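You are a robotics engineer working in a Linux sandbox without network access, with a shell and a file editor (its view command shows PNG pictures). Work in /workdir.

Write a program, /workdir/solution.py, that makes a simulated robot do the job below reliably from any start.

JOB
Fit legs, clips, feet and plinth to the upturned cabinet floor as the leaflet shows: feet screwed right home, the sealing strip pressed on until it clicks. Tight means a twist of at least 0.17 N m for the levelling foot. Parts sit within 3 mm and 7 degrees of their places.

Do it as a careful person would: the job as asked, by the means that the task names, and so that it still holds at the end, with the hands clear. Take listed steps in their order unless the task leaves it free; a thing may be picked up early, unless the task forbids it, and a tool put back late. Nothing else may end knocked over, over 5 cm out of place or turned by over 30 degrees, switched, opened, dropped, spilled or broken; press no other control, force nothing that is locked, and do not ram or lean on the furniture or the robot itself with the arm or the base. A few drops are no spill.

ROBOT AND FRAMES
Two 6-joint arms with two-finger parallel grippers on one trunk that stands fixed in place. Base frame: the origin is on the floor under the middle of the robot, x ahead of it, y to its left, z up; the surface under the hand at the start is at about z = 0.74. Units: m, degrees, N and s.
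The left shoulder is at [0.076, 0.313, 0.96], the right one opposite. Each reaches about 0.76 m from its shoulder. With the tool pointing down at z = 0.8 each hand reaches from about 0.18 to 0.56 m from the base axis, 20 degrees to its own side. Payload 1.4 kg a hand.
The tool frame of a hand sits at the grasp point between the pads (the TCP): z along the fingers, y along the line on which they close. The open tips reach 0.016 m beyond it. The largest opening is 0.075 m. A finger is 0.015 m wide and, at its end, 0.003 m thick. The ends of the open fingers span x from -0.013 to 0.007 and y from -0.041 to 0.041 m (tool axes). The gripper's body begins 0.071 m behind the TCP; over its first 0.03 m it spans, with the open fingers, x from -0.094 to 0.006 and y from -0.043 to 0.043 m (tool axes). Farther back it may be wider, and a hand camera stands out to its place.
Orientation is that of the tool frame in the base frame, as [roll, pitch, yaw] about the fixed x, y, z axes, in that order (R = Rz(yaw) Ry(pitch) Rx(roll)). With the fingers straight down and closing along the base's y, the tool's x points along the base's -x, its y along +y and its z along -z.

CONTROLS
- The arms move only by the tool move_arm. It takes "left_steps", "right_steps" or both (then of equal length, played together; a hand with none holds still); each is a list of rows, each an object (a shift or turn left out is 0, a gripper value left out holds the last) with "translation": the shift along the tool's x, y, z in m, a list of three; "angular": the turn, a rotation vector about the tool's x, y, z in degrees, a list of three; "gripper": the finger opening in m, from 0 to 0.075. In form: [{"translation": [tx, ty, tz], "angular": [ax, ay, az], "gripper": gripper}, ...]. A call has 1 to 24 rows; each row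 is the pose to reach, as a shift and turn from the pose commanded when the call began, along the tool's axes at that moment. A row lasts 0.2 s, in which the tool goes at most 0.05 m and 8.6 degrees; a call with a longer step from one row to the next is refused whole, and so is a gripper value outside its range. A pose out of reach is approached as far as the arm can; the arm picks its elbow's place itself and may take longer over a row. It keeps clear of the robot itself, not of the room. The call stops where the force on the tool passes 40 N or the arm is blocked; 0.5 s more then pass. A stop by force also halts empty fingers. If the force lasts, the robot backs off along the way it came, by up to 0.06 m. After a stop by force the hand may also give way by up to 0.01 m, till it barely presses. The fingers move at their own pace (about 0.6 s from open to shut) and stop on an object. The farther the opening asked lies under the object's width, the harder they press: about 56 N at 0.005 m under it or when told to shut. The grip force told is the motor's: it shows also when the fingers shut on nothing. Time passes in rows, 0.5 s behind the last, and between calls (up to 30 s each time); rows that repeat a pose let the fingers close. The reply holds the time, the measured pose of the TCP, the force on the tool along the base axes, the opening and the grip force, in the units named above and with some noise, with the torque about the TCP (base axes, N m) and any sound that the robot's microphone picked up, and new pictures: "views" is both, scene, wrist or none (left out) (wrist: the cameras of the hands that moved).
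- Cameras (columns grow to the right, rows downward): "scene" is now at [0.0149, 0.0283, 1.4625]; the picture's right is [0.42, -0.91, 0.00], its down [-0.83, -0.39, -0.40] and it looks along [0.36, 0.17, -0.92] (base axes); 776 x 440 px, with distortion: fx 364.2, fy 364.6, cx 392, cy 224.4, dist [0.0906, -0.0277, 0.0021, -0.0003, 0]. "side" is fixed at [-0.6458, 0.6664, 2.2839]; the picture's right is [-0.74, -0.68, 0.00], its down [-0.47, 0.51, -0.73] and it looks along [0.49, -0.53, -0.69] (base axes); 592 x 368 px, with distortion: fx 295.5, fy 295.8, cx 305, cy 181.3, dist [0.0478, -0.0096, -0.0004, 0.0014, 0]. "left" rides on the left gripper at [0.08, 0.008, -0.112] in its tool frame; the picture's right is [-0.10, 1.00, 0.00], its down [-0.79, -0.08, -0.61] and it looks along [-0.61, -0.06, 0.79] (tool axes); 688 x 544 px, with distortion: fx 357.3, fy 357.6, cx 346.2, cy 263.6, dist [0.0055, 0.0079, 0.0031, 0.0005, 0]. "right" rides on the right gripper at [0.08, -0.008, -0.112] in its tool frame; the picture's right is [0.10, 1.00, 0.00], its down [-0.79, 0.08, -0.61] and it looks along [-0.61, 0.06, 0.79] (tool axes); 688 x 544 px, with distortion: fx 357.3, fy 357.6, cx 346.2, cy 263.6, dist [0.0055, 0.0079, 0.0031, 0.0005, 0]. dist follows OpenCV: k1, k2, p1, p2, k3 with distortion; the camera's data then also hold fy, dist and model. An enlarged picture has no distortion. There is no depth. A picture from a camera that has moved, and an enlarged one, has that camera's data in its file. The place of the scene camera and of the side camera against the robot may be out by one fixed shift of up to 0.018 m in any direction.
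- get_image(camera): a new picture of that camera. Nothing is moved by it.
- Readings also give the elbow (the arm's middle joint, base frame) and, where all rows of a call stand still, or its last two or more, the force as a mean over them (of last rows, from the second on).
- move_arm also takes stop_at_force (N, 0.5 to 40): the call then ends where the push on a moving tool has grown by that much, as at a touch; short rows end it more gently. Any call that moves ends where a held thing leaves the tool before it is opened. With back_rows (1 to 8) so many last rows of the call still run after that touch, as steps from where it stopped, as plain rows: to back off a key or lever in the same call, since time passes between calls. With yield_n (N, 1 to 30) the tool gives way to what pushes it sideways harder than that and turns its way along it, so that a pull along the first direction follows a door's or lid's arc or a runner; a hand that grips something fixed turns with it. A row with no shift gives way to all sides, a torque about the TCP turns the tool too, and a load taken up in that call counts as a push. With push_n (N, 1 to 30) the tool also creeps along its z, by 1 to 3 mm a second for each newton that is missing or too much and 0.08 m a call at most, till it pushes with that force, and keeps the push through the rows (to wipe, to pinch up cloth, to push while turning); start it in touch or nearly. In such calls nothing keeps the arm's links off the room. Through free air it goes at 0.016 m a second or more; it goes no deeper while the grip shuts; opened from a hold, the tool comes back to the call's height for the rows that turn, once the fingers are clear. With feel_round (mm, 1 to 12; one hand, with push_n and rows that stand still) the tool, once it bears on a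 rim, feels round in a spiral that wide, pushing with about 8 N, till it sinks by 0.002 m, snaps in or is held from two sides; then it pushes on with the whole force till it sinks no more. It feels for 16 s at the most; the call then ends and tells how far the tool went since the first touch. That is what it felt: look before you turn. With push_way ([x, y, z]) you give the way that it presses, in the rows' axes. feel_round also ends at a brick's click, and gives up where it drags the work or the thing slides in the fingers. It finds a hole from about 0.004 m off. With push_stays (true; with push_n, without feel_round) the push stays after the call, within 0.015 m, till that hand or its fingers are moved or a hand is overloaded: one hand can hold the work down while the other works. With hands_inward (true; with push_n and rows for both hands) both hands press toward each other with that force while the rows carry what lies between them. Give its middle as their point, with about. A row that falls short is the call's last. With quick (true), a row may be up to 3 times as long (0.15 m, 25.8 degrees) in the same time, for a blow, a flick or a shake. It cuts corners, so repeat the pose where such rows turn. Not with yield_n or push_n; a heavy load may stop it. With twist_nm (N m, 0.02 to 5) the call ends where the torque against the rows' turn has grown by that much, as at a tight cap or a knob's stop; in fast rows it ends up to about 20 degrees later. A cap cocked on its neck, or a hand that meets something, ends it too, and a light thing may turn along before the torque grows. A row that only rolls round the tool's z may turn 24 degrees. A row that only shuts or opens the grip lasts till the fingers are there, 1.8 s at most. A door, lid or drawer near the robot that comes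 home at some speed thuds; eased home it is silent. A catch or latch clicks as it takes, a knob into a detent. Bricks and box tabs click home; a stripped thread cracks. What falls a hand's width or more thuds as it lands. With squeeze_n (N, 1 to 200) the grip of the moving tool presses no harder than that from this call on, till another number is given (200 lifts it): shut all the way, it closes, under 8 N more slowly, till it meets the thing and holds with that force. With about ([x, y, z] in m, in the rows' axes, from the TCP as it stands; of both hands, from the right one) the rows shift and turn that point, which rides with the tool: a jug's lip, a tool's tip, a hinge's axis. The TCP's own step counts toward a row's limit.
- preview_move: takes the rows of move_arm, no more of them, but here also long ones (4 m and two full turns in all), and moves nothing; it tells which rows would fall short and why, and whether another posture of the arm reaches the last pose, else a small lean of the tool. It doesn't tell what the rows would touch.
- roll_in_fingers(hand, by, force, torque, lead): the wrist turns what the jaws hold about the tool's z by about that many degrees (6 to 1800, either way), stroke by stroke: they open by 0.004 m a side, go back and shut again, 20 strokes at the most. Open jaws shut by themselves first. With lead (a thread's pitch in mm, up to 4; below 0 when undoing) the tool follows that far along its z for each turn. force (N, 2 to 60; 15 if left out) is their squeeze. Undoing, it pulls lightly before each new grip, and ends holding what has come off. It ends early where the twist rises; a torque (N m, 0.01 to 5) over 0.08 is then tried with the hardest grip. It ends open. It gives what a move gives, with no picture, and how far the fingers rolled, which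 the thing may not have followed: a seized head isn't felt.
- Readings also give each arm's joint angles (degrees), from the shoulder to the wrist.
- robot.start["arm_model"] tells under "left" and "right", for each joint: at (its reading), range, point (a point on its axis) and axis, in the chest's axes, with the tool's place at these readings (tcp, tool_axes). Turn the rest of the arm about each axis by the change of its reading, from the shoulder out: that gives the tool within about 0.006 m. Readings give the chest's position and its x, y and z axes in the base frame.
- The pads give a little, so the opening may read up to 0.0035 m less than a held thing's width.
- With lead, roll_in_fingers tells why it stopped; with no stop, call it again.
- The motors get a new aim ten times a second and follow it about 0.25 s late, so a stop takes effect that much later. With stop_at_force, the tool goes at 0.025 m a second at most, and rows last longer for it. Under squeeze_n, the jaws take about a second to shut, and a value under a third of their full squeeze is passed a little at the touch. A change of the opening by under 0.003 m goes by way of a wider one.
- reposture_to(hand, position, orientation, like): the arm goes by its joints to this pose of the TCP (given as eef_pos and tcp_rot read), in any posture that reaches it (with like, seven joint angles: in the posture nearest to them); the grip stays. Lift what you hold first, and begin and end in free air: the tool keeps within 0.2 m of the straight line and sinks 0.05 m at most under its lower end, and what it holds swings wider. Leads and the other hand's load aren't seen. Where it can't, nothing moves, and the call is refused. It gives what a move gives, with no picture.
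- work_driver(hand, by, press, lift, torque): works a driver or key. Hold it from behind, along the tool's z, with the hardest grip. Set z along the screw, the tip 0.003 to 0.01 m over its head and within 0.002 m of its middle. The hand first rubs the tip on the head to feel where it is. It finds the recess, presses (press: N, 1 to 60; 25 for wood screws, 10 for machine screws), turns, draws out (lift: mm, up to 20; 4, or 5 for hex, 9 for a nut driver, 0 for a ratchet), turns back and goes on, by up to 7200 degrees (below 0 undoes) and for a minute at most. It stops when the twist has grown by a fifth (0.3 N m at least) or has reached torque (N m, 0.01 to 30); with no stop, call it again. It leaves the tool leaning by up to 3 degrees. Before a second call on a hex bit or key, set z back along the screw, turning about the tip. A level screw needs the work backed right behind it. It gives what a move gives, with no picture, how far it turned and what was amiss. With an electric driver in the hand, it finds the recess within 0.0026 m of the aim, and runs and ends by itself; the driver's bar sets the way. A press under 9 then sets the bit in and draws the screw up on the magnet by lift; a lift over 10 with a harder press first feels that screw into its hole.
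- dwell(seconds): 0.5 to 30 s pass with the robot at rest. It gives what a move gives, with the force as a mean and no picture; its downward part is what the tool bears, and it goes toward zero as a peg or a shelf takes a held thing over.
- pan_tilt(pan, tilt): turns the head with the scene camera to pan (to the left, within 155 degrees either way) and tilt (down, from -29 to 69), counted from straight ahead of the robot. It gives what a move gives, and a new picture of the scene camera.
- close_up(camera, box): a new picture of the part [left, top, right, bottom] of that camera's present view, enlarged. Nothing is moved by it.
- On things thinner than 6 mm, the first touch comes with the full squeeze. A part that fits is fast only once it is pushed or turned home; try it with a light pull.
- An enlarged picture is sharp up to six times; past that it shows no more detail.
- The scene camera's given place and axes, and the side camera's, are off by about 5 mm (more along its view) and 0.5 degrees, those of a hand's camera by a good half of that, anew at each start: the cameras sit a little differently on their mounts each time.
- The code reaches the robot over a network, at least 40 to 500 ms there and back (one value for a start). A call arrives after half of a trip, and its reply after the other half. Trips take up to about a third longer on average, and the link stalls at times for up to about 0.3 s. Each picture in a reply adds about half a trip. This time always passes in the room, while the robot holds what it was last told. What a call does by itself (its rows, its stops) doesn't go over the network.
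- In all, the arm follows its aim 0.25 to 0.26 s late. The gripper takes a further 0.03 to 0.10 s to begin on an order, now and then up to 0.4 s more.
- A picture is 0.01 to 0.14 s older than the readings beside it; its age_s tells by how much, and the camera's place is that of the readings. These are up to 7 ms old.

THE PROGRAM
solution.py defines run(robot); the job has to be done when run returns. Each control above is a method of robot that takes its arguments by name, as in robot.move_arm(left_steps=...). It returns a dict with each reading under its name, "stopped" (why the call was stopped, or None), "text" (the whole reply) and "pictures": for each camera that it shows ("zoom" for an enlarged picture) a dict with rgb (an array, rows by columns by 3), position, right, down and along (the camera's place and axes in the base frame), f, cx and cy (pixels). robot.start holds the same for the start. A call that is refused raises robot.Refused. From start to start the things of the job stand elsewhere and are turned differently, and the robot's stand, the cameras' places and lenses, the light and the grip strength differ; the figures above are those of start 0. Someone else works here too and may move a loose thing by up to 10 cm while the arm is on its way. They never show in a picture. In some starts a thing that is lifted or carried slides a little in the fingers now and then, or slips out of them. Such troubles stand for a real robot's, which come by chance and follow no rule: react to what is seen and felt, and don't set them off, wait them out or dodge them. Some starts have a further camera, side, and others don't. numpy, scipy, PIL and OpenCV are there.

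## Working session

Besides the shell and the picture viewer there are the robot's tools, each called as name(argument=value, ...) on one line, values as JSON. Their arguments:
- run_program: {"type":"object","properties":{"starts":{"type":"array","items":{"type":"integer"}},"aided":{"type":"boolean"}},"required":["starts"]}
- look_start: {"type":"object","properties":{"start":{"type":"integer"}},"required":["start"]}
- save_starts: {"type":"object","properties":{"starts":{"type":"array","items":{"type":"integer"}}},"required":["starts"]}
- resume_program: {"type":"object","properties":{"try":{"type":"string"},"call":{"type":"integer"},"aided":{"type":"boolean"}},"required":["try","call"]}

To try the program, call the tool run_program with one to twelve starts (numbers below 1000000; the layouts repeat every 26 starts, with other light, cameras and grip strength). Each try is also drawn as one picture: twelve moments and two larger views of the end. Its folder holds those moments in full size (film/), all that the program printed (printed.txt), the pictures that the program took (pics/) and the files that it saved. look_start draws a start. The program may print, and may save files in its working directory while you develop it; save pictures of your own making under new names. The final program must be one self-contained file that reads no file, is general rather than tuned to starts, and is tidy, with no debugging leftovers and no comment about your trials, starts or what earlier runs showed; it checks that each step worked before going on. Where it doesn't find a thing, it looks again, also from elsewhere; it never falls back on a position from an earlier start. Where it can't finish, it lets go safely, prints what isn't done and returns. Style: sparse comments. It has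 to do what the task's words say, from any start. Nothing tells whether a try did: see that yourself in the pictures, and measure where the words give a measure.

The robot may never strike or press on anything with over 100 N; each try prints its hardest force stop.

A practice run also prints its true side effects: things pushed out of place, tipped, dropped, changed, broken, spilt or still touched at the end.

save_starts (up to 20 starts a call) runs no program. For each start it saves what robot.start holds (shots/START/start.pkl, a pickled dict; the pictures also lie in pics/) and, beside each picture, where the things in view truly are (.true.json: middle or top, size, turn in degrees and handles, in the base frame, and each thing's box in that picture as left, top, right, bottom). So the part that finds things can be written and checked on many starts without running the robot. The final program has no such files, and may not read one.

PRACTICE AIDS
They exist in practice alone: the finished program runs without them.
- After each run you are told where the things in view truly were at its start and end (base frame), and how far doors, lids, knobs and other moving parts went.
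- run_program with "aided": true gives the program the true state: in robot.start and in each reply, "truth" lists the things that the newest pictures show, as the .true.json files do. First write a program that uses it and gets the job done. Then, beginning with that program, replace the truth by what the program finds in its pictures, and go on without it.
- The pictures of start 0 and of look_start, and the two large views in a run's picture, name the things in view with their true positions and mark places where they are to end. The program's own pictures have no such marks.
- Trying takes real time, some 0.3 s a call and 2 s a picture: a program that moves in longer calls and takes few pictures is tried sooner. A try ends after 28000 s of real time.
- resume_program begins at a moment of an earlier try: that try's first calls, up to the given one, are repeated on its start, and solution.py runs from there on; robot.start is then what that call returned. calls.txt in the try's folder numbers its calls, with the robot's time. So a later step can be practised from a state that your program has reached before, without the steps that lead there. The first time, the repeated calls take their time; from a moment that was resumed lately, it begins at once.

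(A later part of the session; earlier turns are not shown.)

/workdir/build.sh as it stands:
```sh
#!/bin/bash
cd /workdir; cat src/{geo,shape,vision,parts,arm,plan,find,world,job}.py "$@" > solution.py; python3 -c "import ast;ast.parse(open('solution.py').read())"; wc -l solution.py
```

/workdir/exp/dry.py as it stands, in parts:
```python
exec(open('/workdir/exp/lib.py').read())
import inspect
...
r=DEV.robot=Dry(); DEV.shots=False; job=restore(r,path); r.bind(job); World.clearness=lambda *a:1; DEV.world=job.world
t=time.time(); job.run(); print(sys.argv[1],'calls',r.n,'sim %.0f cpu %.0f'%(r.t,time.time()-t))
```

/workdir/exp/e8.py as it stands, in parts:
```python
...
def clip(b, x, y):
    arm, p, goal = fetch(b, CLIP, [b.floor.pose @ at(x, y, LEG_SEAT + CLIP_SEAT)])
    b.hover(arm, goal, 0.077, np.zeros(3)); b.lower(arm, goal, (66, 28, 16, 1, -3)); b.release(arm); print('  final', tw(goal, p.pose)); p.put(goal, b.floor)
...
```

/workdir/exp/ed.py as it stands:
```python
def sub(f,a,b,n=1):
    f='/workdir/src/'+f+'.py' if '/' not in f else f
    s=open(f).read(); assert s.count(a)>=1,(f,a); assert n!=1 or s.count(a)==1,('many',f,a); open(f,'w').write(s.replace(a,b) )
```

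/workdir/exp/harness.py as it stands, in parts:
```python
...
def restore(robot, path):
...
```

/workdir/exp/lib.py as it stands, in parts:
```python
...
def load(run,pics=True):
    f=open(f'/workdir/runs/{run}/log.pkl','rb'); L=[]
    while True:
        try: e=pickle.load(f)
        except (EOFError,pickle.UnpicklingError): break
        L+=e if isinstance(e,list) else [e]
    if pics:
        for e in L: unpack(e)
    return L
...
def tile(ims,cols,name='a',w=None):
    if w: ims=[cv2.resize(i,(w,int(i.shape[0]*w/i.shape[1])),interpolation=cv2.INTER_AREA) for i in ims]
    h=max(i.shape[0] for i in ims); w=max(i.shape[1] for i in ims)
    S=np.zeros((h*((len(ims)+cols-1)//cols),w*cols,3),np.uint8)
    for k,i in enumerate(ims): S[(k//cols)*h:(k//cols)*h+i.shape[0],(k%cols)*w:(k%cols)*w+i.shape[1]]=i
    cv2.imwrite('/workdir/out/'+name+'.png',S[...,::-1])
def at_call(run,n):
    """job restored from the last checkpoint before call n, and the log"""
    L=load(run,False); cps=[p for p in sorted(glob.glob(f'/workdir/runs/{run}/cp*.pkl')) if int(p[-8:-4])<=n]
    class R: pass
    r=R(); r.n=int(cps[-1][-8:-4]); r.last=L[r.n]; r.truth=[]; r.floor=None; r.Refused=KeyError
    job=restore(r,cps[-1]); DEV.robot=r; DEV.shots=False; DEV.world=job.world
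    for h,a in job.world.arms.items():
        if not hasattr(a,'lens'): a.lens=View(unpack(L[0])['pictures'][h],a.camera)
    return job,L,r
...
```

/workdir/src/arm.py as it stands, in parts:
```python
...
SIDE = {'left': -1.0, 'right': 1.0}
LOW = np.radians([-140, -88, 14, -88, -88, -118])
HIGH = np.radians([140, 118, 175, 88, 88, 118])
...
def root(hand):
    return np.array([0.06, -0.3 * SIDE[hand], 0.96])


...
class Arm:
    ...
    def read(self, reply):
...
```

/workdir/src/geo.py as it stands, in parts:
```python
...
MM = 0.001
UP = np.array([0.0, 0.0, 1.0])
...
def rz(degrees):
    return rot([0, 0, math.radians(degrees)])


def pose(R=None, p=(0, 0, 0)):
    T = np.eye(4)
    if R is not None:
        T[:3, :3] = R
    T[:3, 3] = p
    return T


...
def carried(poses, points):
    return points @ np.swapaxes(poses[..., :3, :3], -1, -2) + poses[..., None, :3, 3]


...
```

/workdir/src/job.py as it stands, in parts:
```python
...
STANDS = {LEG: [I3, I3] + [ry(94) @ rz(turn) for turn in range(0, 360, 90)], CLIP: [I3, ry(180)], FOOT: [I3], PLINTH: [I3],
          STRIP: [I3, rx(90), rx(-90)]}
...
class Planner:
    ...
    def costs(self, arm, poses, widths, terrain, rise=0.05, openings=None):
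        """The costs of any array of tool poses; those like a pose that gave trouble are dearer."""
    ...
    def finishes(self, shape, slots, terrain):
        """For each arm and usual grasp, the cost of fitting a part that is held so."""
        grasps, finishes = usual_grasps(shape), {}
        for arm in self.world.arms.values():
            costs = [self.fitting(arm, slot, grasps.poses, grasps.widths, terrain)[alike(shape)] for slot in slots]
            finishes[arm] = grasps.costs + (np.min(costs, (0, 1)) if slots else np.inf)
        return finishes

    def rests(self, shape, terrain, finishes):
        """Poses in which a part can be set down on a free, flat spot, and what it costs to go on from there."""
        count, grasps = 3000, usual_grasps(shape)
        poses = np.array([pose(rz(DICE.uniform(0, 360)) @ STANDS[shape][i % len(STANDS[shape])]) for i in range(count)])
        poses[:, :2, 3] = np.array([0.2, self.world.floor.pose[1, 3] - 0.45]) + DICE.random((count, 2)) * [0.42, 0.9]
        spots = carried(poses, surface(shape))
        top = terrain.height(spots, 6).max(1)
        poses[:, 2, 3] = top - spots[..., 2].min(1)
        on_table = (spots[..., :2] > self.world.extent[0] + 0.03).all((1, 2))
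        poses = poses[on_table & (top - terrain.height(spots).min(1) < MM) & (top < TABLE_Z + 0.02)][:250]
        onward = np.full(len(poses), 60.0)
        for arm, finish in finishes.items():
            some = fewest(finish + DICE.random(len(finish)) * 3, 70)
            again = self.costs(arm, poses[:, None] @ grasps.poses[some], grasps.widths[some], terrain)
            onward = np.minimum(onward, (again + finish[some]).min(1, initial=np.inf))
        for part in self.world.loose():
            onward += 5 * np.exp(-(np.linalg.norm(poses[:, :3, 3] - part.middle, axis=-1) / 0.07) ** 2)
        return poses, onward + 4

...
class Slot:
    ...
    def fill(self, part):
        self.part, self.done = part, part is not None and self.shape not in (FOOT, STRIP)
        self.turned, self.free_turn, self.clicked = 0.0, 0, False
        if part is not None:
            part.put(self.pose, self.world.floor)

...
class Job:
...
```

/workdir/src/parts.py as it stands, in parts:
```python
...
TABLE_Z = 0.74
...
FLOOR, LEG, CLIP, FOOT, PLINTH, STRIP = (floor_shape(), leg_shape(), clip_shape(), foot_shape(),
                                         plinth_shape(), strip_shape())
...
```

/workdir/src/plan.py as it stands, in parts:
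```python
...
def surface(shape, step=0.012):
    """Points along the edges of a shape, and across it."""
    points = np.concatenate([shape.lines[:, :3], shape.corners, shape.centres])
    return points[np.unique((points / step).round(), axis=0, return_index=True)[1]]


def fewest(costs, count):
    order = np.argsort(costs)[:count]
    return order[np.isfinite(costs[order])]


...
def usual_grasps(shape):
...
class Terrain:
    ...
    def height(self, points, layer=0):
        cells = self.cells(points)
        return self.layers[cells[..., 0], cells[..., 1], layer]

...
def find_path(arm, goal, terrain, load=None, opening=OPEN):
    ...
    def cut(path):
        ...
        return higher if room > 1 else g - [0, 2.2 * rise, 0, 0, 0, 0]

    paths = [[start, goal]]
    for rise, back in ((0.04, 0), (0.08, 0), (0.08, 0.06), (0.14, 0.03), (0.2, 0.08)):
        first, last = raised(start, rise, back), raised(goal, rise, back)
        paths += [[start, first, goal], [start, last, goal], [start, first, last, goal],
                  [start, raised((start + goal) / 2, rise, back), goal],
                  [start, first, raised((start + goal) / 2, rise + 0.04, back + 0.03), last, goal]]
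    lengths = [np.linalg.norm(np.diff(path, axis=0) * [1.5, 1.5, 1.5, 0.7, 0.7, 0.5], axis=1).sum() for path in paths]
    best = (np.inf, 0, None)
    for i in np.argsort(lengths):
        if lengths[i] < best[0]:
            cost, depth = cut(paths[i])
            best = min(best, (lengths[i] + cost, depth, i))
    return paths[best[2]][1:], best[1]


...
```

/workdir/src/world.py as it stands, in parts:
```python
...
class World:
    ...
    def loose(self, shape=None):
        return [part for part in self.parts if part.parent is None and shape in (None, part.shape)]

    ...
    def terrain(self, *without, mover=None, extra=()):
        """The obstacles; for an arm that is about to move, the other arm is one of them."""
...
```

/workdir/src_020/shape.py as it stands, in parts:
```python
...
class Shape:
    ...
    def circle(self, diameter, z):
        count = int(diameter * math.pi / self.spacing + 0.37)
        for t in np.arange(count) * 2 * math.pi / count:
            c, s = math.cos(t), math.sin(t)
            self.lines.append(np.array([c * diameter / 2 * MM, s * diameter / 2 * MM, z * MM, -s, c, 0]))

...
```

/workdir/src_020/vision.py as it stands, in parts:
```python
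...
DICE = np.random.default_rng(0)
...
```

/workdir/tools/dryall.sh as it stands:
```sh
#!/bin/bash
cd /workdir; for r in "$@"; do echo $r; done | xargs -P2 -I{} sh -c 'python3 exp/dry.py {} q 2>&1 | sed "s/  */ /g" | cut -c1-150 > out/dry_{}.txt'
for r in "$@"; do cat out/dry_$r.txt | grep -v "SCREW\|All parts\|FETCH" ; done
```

```bash
cd /workdir; cat > tools/whole.py <<'E'
exec(open('/workdir/exp/lib.py').read())
ims=[]
for run in sys.argv[1:]:
    path=sorted(glob.glob(f'/workdir/runs/{run}/cp*.pkl'))[0] if '.pkl' not in run else '/workdir/runs/'+run
    w=restore(None,path).world
    x=np.linspace(0.95,0.05,300); y=np.linspace(1.0,-0.6,533); pts=np.stack(np.meshgrid(x,y,indexing='ij'),-1)
    h=w.terrain().height(pts)-TABLE_Z
    im=cv2.applyColorMap(np.clip(np.sqrt(np.maximum(h,0)/0.15)*255,0,255).astype(np.uint8),cv2.COLORMAP_VIRIDIS)[...,::-1].copy()
    P=lambda p:(int((1.0-p[1])/0.003),int((0.95-p[0])/0.003))
    cv2.rectangle(im,P(w.extent[0]),P(w.extent[1]),(255,255,255))
    for h_ in SIDE: cv2.circle(im,P(root(h_)),5,(255,0,0),-1)
    cv2.putText(im,run,(4,16),0,.5,(255,255,255),1); ims.append(im)
tile(ims,3)
E
python3 tools/whole.py 020_start25 020_start15 020_start5 020_start2 019_start6 019_start1
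```

```text
(no output)
```

View /workdir/out/a.png

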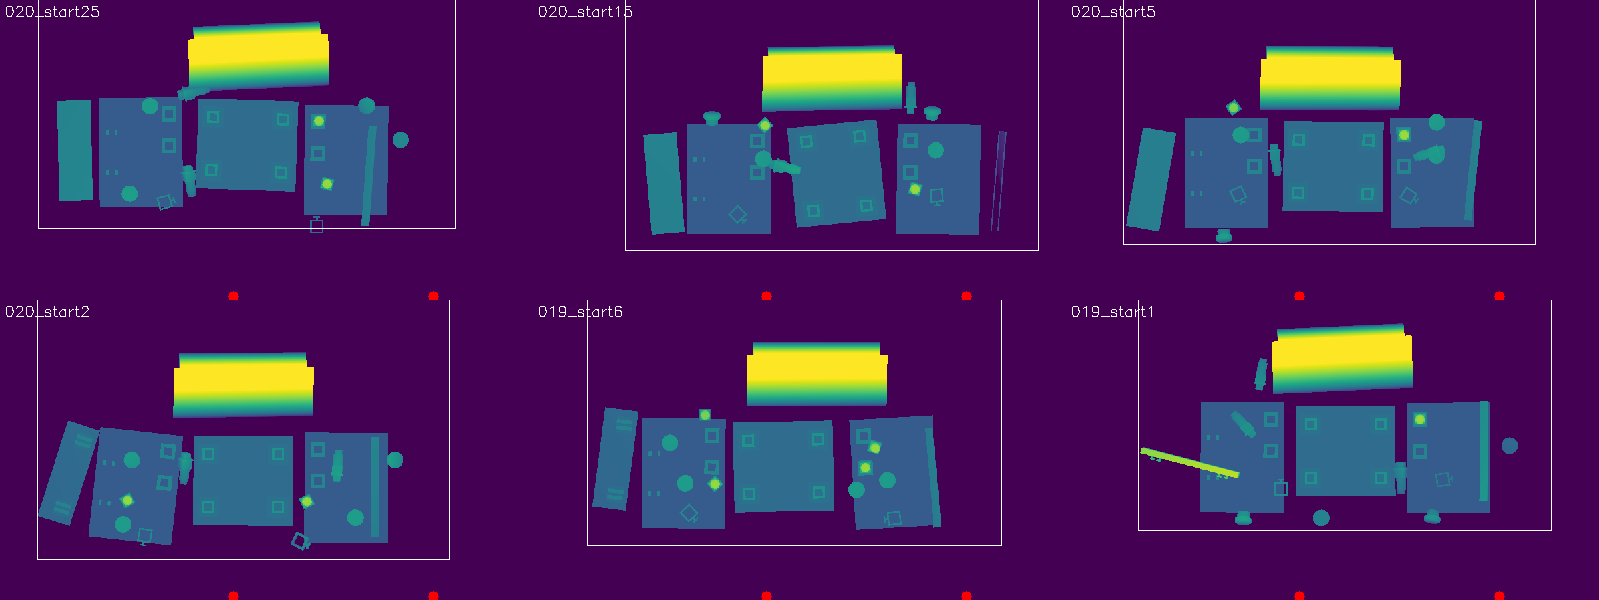

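```bash
cd /workdir; cat > /tmp/e1.py <<'E'
exec(open('/workdir/exp/ed.py').read())
sub('job','''        count, grasps = 3000, usual_grasps(shape)
        poses = np.array([pose(rz(DICE.uniform(0, 360)) @ STANDS[shape][i % len(STANDS[shape])]) for i in range(count)])
        poses[:, :2, 3] = np.array([0.2, self.world.floor.pose[1, 3] - 0.45]) + DICE.random((count, 2)) * [0.42, 0.9]
        spots = carried(poses, surface(shape))
        top = terrain.height(spots, 6).max(1)
        poses[:, 2, 3] = top - spots[..., 2].min(1)
        on_table = (spots[..., :2] > self.world.extent[0] + 0.03).all((1, 2))
        poses = poses[on_table & (top - terrain.height(spots).min(1) < MM) & (top < TABLE_Z + 0.02)][:250]
''','''        count, grasps, middle = 150000 if shape.radius > 0.1 else 3000, usual_grasps(shape), self.world.floor.pose[1, 3]
        poses = np.tile(np.eye(4), (count, 1, 1))
        poses[:, :3, :3] = Rotation.from_rotvec(DICE.uniform(0, 360, (count, 1)) * UP, True).as_matrix() @ DICE.choice(STANDS[shape], count)
        poses[:, :2, 3] = DICE.uniform((0.2, middle - 0.45), (0.62, middle + 0.45), (count, 2))
        for points in (surface(shape, 0.1), surface(shape)):
            spots = carried(poses, points)
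            top = terrain.height(spots, 6).max(1)
            poses[:, 2, 3] = top - spots[..., 2].min(1)
            on_table = (spots[..., :2] > self.world.extent[0] + 0.03).all((1, 2))
            poses = poses[on_table & (top - terrain.height(spots).min(1) < MM) & (top < TABLE_Z + 0.02)]
        poses = poses[fewest(DICE.random(len(poses)) / np.exp(-abs(poses[:, 1, 3] - middle) / 0.15), 250)]
''')
sub('plan','''    lengths = [np.linalg.norm(np.diff(path, axis=0) * [1.5, 1.5, 1.5, 0.7, 0.7, 0.5], axis=1).sum() for path in paths]
    best = (np.inf, 0, None)
    for i in np.argsort(lengths):
        if lengths[i] < best[0]:
            cost, depth = cut(paths[i])
            best = min(best, (lengths[i] + cost, depth, i))
    return paths[best[2]][1:], best[1]
''','''
    def length(path):
        return np.linalg.norm(np.diff(path, axis=0) * [1.5, 1.5, 1.5, 0.7, 0.7, 0.5], axis=1).sum()

    def detour(path):
        i = DICE.integers(1, len(path))
        via = path[i - 1] + DICE.random() * (path[i] - path[i - 1]) + DICE.normal(0, 0.4 * DICE.random(), 6)
        return path[:i] + [np.clip(via, LOW + 0.03, HIGH - 0.03)] + path[i + (i < len(path) - 1 and DICE.random() < 0.5):]

    least, depth, best = np.inf, 0, None
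    for _ in range(15):
        for path in sorted(paths, key=length):
            if length(path) < least:
                cost, deep = cut(path)
                if length(path) + cost < least:
                    least, depth, best = length(path) + cost, deep, path
        if depth <= 0:
            break
        paths = [detour(best) for _ in range(40)]
    return best[1:], depth
''')
E
python3 /tmp/e1.py; ./build.sh exp/dev.py exp/harness.py; tools/dryall.sh 020_start{25,15,5,2} 019_start{6,1}
```

```text
2642 solution.py
[82 130] DELIVER leg left [('insert', inf), ('set_down', inf), ('hand_over', 19.4)]
[143 229] DELIVER clip left [('insert', 13.7)]
[550 950] DELIVER plinth left [('insert', inf), ('set_down', inf), ('hand_over', 32.3)]
[563 980] DELIVER plinth right [('insert', inf), ('set_down', inf), ('hand_over', 41.9)]
[575 1008] DELIVER plinth left [('insert', 23.3), ('set_down', inf), ('hand_over', 30.2)]
020_start25 calls 647 sim 1119 cpu 35
[81 119] DELIVER leg right [('insert', inf), ('set_down', inf), ('hand_over', 13.7)]
[560 950] DELIVER plinth left [('insert', inf), ('set_down', inf), ('hand_over', 34.9)]
[572 978] DELIVER plinth right [('insert', inf), ('set_down', inf), ('hand_over', inf)]
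Trouble: no place for the plinth
[572 978] TROUBLE no place for the plinth <- advance:245 deliver:369
[576 986] DELIVER plinth right [('insert', inf), ('set_down', inf), ('hand_over', inf)]
Trouble: no place for the plinth
[576 986] TROUBLE no place for the plinth <- advance:245 deliver:369
[578 988] DELIVER plinth right [('set_down', inf)]
Trouble: no place for the plinth
[578 988] TROUBLE no place for the plinth <- advance:245 deliver:369
[580 990] DELIVER plinth right [('set_down', inf)]
Trouble: no place for the plinth
[580 990] TROUBLE no place for the plinth <- advance:245 deliver:369
[582 991] DELIVER plinth right [('set_down', inf)]
Trouble: no place for the plinth
[582 991] TROUBLE no place for the plinth <- advance:245 deliver:369
[584 993] DELIVER plinth right [('set_down', inf)]
Trouble: no place for the plinth
[586 995] DELIVER plinth right [('set_down', inf)]
Trouble: no place for the plinth
[588 997] DELIVER plinth right [('set_down', inf)]
Trouble: no place for the plinth
Not done: plinth, sealing strip
020_start15 calls 588 sim 997 cpu 22
[536 913] DELIVER plinth left [('insert', inf), ('set_down', inf), ('hand_over', 18.5)]
020_start5 calls 621 sim 1055 cpu 27
[56 81] DELIVER leg right [('insert', inf), ('insert', inf), ('set_down', inf), ('hand_over', 18.2)]
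[526 896] DELIVER plinth left [('insert', inf), ('set_down', inf), ('hand_over', 20.3)]
020_start2 calls 610 sim 1039 cpu 39
[516 850] DELIVER plinth left [('insert', inf), ('set_down', inf), ('hand_over', 29.8)]
[528 876] DELIVER plinth right [('insert', inf), ('set_down', inf), ('hand_over', 39.6)]
[539 901] DELIVER plinth left [('insert', 22.9), ('set_down', inf), ('hand_over', 17.1)]
[578 971] DELIVER sealing strip right [('insert', inf), ('set_down', inf), ('hand_over', 15.7)]
019_start6 calls 634 sim 1058 cpu 29
[34 56] DELIVER leg left [('insert', inf), ('insert', inf), ('insert', inf), ('set_down', inf), ('hand_over', 21.5)]
[70 126] DELIVER leg left [('insert', inf), ('insert', inf), ('set_down', inf), ('hand_over', 18.8)]
[106 188] DELIVER leg right [('insert', inf), ('set_down', inf), ('hand_over', 10.2)]
[167 290] DELIVER clip left [('insert', inf), ('set_down', inf), ('hand_over', 41.5)]
[177 312] DELIVER clip right [('insert', inf), ('set_down', inf), ('hand_over', 26.8)]
[641 1103] DELIVER sealing strip right [('insert', 15.2)]
019_start1 calls 688 sim 1173 cpu 51
```

```bash
cd /workdir; python3 - <<'E'
s=open('exp/dry.py').read()
s=s.replace("t=time.time(); job.run()","""if os.environ.get('SKIP'):
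    for sl in job.slots[:10]:
        if sl.part is None: sl.fill(job.world.loose(sl.shape)[0])
        sl.part.local=sl.seat; sl.done=True
if os.environ.get('HOOK'): exec(open(os.environ['HOOK']).read())
t=time.time(); job.run()""")
open('exp/dry.py','w').write(s)
E
cat > /tmp/h.py <<'E'
_d=Job.deliver
def deliver(s,arm,slots):
    p=arm.load
    if p.shape is PLINTH:
        ter=s.world.terrain(); sl=[x for x in slots if x.shape is PLINTH]
        fin=s.planner.finishes(PLINTH,sl,ter); rests,onw=s.planner.rests(PLINTH,ter,fin)
        c=s.planner.costs(arm,rests@arm.grasp,arm.width+0.002,ter)
        print('   grasp',arm.hand,arm.grasp[:3,3]*1e3,arm.grasp[:3,2],'rests',len(rests),'finite',np.isfinite(c).sum(),'onward<60',(onw<60).sum(),'fin',{a.hand:round(f.min(),1) for a,f in fin.items()}, 'y',np.percentile(rests[:,1,3],(0,25,50,75,100)))
    return _d(s,arm,slots)
Job.deliver=deliver
E
for r in 020_start25 020_start15 019_start6 020_start5 020_start2; do SKIP=1 HOOK=/tmp/h.py python3 exp/dry.py $r q 2>&1 | sed "s/  */ /g" | cut -c1-200 | grep -v "Trouble" | head -12; done
```

```text
[0 0] FETCH plinth [0.5 0.78 0.76] left cost inf
 grasp left [-15. -8. 7.33] [0. 0. 1.] rests 250 finite 0 onward<60 0 fin {'left': np.float64(1.2), 'right': np.float64(37.1)} y [-0.06 -0.02 0.28 0.57 0.61]
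[13 22] DELIVER plinth left [('insert', inf), ('set_down', inf), ('hand_over', 33.0)]
 grasp right [ 0. -8. 86.] [-0.26 0. -0.97] rests 250 finite 0 onward<60 0 fin {'left': np.float64(1.2), 'right': np.float64(37.1)} y [-0.07 -0.02 0.55 0.57 0.62]
[25 51] DELIVER plinth right [('insert', inf), ('set_down', inf), ('hand_over', 39.8)]
 grasp left [-135. -8. 86.] [ 0.5 -0. -0.87] rests 250 finite 0 onward<60 0 fin {'left': np.float64(1.2), 'right': np.float64(37.1)} y [-0.07 -0.02 0.55 0.58 0.62]
[36 77] DELIVER plinth left [('insert', 23.3), ('set_down', inf), ('hand_over', 30.0)]
All parts are fitted.
020_start25 calls 106 sim 182 cpu 5
[0 0] FETCH plinth [0.4 0.61 0.75] left cost inf
 grasp left [-15. -8. -0.16] [0. 0. 1.] rests 250 finite 0 onward<60 0 fin {'left': np.float64(1.6), 'right': np.float64(37.4)} y [-0.33 -0.24 -0.22 0.39 0.54]
[13 23] DELIVER plinth left [('insert', inf), ('set_down', inf), ('hand_over', 34.1)]
 grasp right [ 0. -8. 86.] [-0.26 0. -0.97] rests 250 finite 0 onward<60 0 fin {'left': np.float64(1.6), 'right': np.float64(37.4)} y [-0.33 -0.25 -0.22 0.38 0.53]
[25 51] DELIVER plinth right [('insert', inf), ('set_down', inf), ('hand_over', 42.5)]
[34 69] travel right [ 0.27 -0.34 1. ] 3 cut 13.5
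[34 69] TROUBLE no clear way for the right arm <- advance:245 deliver:9 deliver:370 hand_over:417 park:80 travel:72
 grasp left [135. -8. 86.] [-0.5 0. -0.87] rests 250 finite 0 onward<60 0 fin {'left': np.float64(1.6), 'right': np.float64(37.4)} y [-0.32 -0.25 -0.21 0.39 0.53]
[38 79] DELIVER plinth left [('insert', 26.1), ('set_down', inf), ('hand_over', 33.9)]
[52 98] FETCH sealing strip [ 0.41 -0.4 0.74] right cost 27.5
[64 121] DELIVER sealing strip right [('insert', inf), ('set_down', inf), ('hand_over', 24.5)]
[76 147] DELIVER sealing strip left [('insert', 13.7)]
[0 0] FETCH plinth [0.47 0.75 0.75] left cost 45.2
 grasp left [105. 20.98 20.51] [-0. -0.94 0.34] rests 250 finite 0 onward<60 0 fin {'left': np.float64(1.3), 'right': np.float64(8.6)} y [-0.15 -0.09 0.21 0.54 0.69]
[12 22] DELIVER plinth left [('insert', inf), ('set_down', inf), ('hand_over', 29.7)]
 grasp right [ 0. -8. 86.] [ 0. 0. -1.] rests 250 finite 0 onward<60 0 fin {'left': np.float64(1.3), 'right': np.float64(8.6)} y [-0.15 -0.08 0.52 0.55 0.7 ]
[24 49] DELIVER plinth right [('insert', inf), ('set_down', inf), ('hand_over', 40.3)]
[25 52] travel left [ 0.3 -0.09 0.95] 7 cut 16.5
[25 52] TROUBLE no clear way for the left arm <- advance:245 deliver:9 deliver:370 hand_over:402 travel:72
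 grasp right [ 0. -8. 86.] [ 0. 0. -1.] rests 250 finite 0 onward<60 0 fin {'left': np.float64(1.3), 'right': np.float64(8.6)} y [-0.15 -0.08 0.51 0.55 0.7 ]
[28 58] DELIVER plinth right [('insert', inf), ('set_down', inf), ('hand_over', 39.9)]
 grasp left [-135. -8. 86.] [ 0.26 -0. -0.97] rests 250 finite 0 onward<60 0 fin {'left': np.float64(1.3), 'right': np.float64(8.6)} y [-0.15 -0.08 0.21 0.54 0.7 ]
[39 83] DELIVER plinth left [('insert', 23.2), ('set_down', inf), ('hand_over', 16.9)]
 grasp right [30. -8. 86.] [-0.5 0. -0.87] rests 250 finite 0 onward<60 0 fin {'left': np.float64(1.3), 'right': np.float64(8.6)} y [-0.14 -0.08 0.21 0.54 0.69]
[0 0] FETCH plinth [0.41 0.75 0.75] left cost inf
 grasp left [15. -8. -1.36] [0. 0. 1.] rests 250 finite 0 onward<60 0 fin {'left': np.float64(1.7), 'right': np.float64(7.6)} y [-0.23 -0.11 -0.08 0.5 0.56]
[13 22] DELIVER plinth left [('insert', inf), ('set_down', inf), ('hand_over', 17.2)]
 grasp right [15. -8. 86.] [-0.5 0. -0.87] rests 250 finite 0 onward<60 0 fin {'left': np.float64(1.7), 'right': np.float64(7.6)} y [-0.17 -0.11 -0.08 0.51 0.56]
[40 72] FETCH sealing strip [ 0.44 -0.22 0.76] right cost 16.7
All parts are fitted.
020_start5 calls 98 sim 162 cpu 11
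[0 0] FETCH plinth [0.43 0.79 0.76] left cost 35.5
 grasp left [105. 20.63 18.34] [-0. -0.95 0.31] rests 250 finite 0 onward<60 0 fin {'left': np.float64(1.1), 'right': np.float64(8.6)} y [-0.18 -0.05 0.27 0.6 0.72]
[11 16] DELIVER plinth left [('insert', inf), ('set_down', inf), ('hand_over', 29.6)]
 grasp right [ 0. -8. 86.] [ 0. 0. -1.] rests 250 finite 0 onward<60 0 fin {'left': np.float64(1.1), 'right': np.float64(8.6)} y [-0.18 -0.06 0.27 0.6 0.72]
[23 42] DELIVER plinth right [('insert', inf), ('set_down', inf), ('hand_over', 40.4)]
 grasp left [-135. -8. 86.] [ 0.26 -0. -0.97] rests 250 finite 0 onward<60 0 fin {'left': np.float64(1.1), 'right': np.float64(8.6)} y [-0.18 -0.06 0.14 0.59 0.72]
[34 65] DELIVER plinth left [('insert', 23.2), ('set_down', inf), ('hand_over', 17.0)]
 grasp right [30. -8. 86.] [-0.5 0. -0.87] rests 250 finite 0 onward<60 0 fin {'left': np.float64(1.1), 'right': np.float64(8.6)} y [-0.18 -0.06 0.3 0.6 0.72]
All parts are fitted.
020_start2 calls 117 sim 199 cpu 13
```

```bash
cd /workdir; python3 - <<'E'
exec(open('/workdir/exp/ed.py').read())
sub('job',"poses[:, 2, 3] = top - spots[..., 2].min(1)","poses[:, 2, 3] += top - spots[..., 2].min(1)")
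E
for r in 020_start25 020_start15 019_start6 020_start5 020_start2; do SKIP=1 HOOK=/tmp/h.py python3 exp/dry.py $r q 2>&1 | sed "s/  */ /g; s/np.float64//g" | cut -c1-200 | grep -v "Trouble" | head -12; done
```

```text
[0 0] FETCH plinth [0.5 0.78 0.76] left cost inf
 grasp left [-15. -8. 7.33] [0. 0. 1.] rests 250 finite 0 onward<60 250 fin {'left': (1.2), 'right': (37.1)} y [-0.06 -0.02 0.28 0.57 0.61]
[13 22] DELIVER plinth left [('insert', inf), ('set_down', inf), ('hand_over', 33.0)]
 grasp right [ 0. -8. 86.] [-0.26 0. -0.97] rests 250 finite 42 onward<60 250 fin {'left': (1.2), 'right': (37.1)} y [-0.07 -0.02 0.55 0.57 0.62]
[25 51] DELIVER plinth right [('insert', inf), ('set_down', 14.2), ('hand_over', 39.8)]
 grasp left [ 0. -8. 86.] [-0.26 0. -0.97] rests 250 finite 90 onward<60 250 fin {'left': (1.2), 'right': (37.1)} y [-0.06 -0.02 0.55 0.58 0.62]
All parts are fitted.
020_start25 calls 113 sim 191 cpu 6
[0 0] FETCH plinth [0.4 0.61 0.75] left cost inf
 grasp left [-15. -8. -0.16] [0. 0. 1.] rests 250 finite 0 onward<60 91 fin {'left': (1.6), 'right': (37.4)} y [-0.33 -0.24 -0.22 0.39 0.54]
[13 23] DELIVER plinth left [('insert', inf), ('set_down', inf), ('hand_over', 34.1)]
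 grasp right [ 0. -8. 86.] [-0.26 0. -0.97] rests 250 finite 83 onward<60 93 fin {'left': (1.6), 'right': (37.4)} y [-0.33 -0.25 -0.22 0.38 0.53]
[25 51] DELIVER plinth right [('insert', inf), ('set_down', 16.9), ('hand_over', 42.5)]
 grasp left [15. -8. 86.] [-0.5 0. -0.87] rests 250 finite 42 onward<60 88 fin {'left': (1.6), 'right': (37.4)} y [-0.33 -0.25 -0.22 0.39 0.54]
[56 103] FETCH sealing strip [ 0.41 -0.4 0.74] right cost 26.9
[68 125] DELIVER sealing strip right [('insert', inf), ('set_down', inf), ('hand_over', 23.4)]
[80 151] DELIVER sealing strip left [('insert', 12.4)]
All parts are fitted.
020_start15 calls 127 sim 221 cpu 9
[0 0] FETCH plinth [0.47 0.75 0.75] left cost 45.2
 grasp left [105. 20.98 20.51] [-0. -0.94 0.34] rests 250 finite 0 onward<60 244 fin {'left': (1.3), 'right': (8.6)} y [-0.15 -0.09 0.21 0.54 0.69]
[12 22] DELIVER plinth left [('insert', inf), ('set_down', inf), ('hand_over', 29.7)]
 grasp right [ 0. -8. 86.] [ 0. 0. -1.] rests 250 finite 56 onward<60 243 fin {'left': (1.3), 'right': (8.6)} y [-0.15 -0.08 0.52 0.55 0.7 ]
[24 49] DELIVER plinth right [('insert', inf), ('set_down', 13.4), ('hand_over', 40.3)]
 grasp left [ 0. -8. 86.] [ 0.26 0. -0.97] rests 250 finite 61 onward<60 239 fin {'left': (1.3), 'right': (8.6)} y [-0.15 -0.09 -0.05 0.54 0.7 ]
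[54 100] FETCH sealing strip [ 0.42 -0.2 0.76] right cost 17.9
[65 120] DELIVER sealing strip right [('insert', inf), ('set_down', 16.2), ('hand_over', inf)]
[71 130] FETCH sealing strip [ 0.4 -0.08 0.76] left cost 14.7
All parts are fitted.
019_start6 calls 127 sim 215 cpu 27
[0 0] FETCH plinth [0.41 0.75 0.75] left cost inf
 grasp left [15. -8. -1.36] [0. 0. 1.] rests 250 finite 0 onward<60 249 fin {'left': (1.7), 'right': (7.6)} y [-0.23 -0.11 -0.08 0.5 0.56]
[13 22] DELIVER plinth left [('insert', inf), ('set_down', inf), ('hand_over', 17.2)]
 grasp right [15. -8. 86.] [-0.5 0. -0.87] rests 250 finite 82 onward<60 250 fin {'left': (1.7), 'right': (7.6)} y [-0.17 -0.11 -0.08 0.51 0.56]
[40 72] FETCH sealing strip [ 0.44 -0.22 0.76] right cost 16.7
All parts are fitted.
020_start5 calls 98 sim 162 cpu 12
[0 0] FETCH plinth [0.43 0.79 0.76] left cost 35.5
 grasp left [105. 20.63 18.34] [-0. -0.95 0.31] rests 250 finite 0 onward<60 178 fin {'left': (1.1), 'right': (8.6)} y [-0.18 -0.05 0.27 0.6 0.72]
[11 16] DELIVER plinth left [('insert', inf), ('set_down', inf), ('hand_over', 29.6)]
 grasp right [ 0. -8. 86.] [ 0. 0. -1.] rests 250 finite 34 onward<60 173 fin {'left': (1.1), 'right': (8.6)} y [-0.18 -0.06 0.27 0.6 0.72]
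[23 42] DELIVER plinth right [('insert', inf), ('set_down', 13.0), ('hand_over', 40.4)]
 grasp left [ 0. -8. 86.] [ 0.26 0. -0.97] rests 250 finite 84 onward<60 177 fin {'left': (1.1), 'right': (8.6)} y [-0.18 -0.06 0.31 0.6 0.72]
All parts are fitted.
020_start2 calls 109 sim 173 cpu 14
```

```bash
cd /workdir; ./build.sh exp/dev.py exp/harness.py; rm -f resume.txt; cp -r src src_021; df -h /workdir | tail -1; du -sh runs
```

```text
2642 solution.py
/dev/vda        252G  4.0G   78G   5% /
2.5G	runs
```

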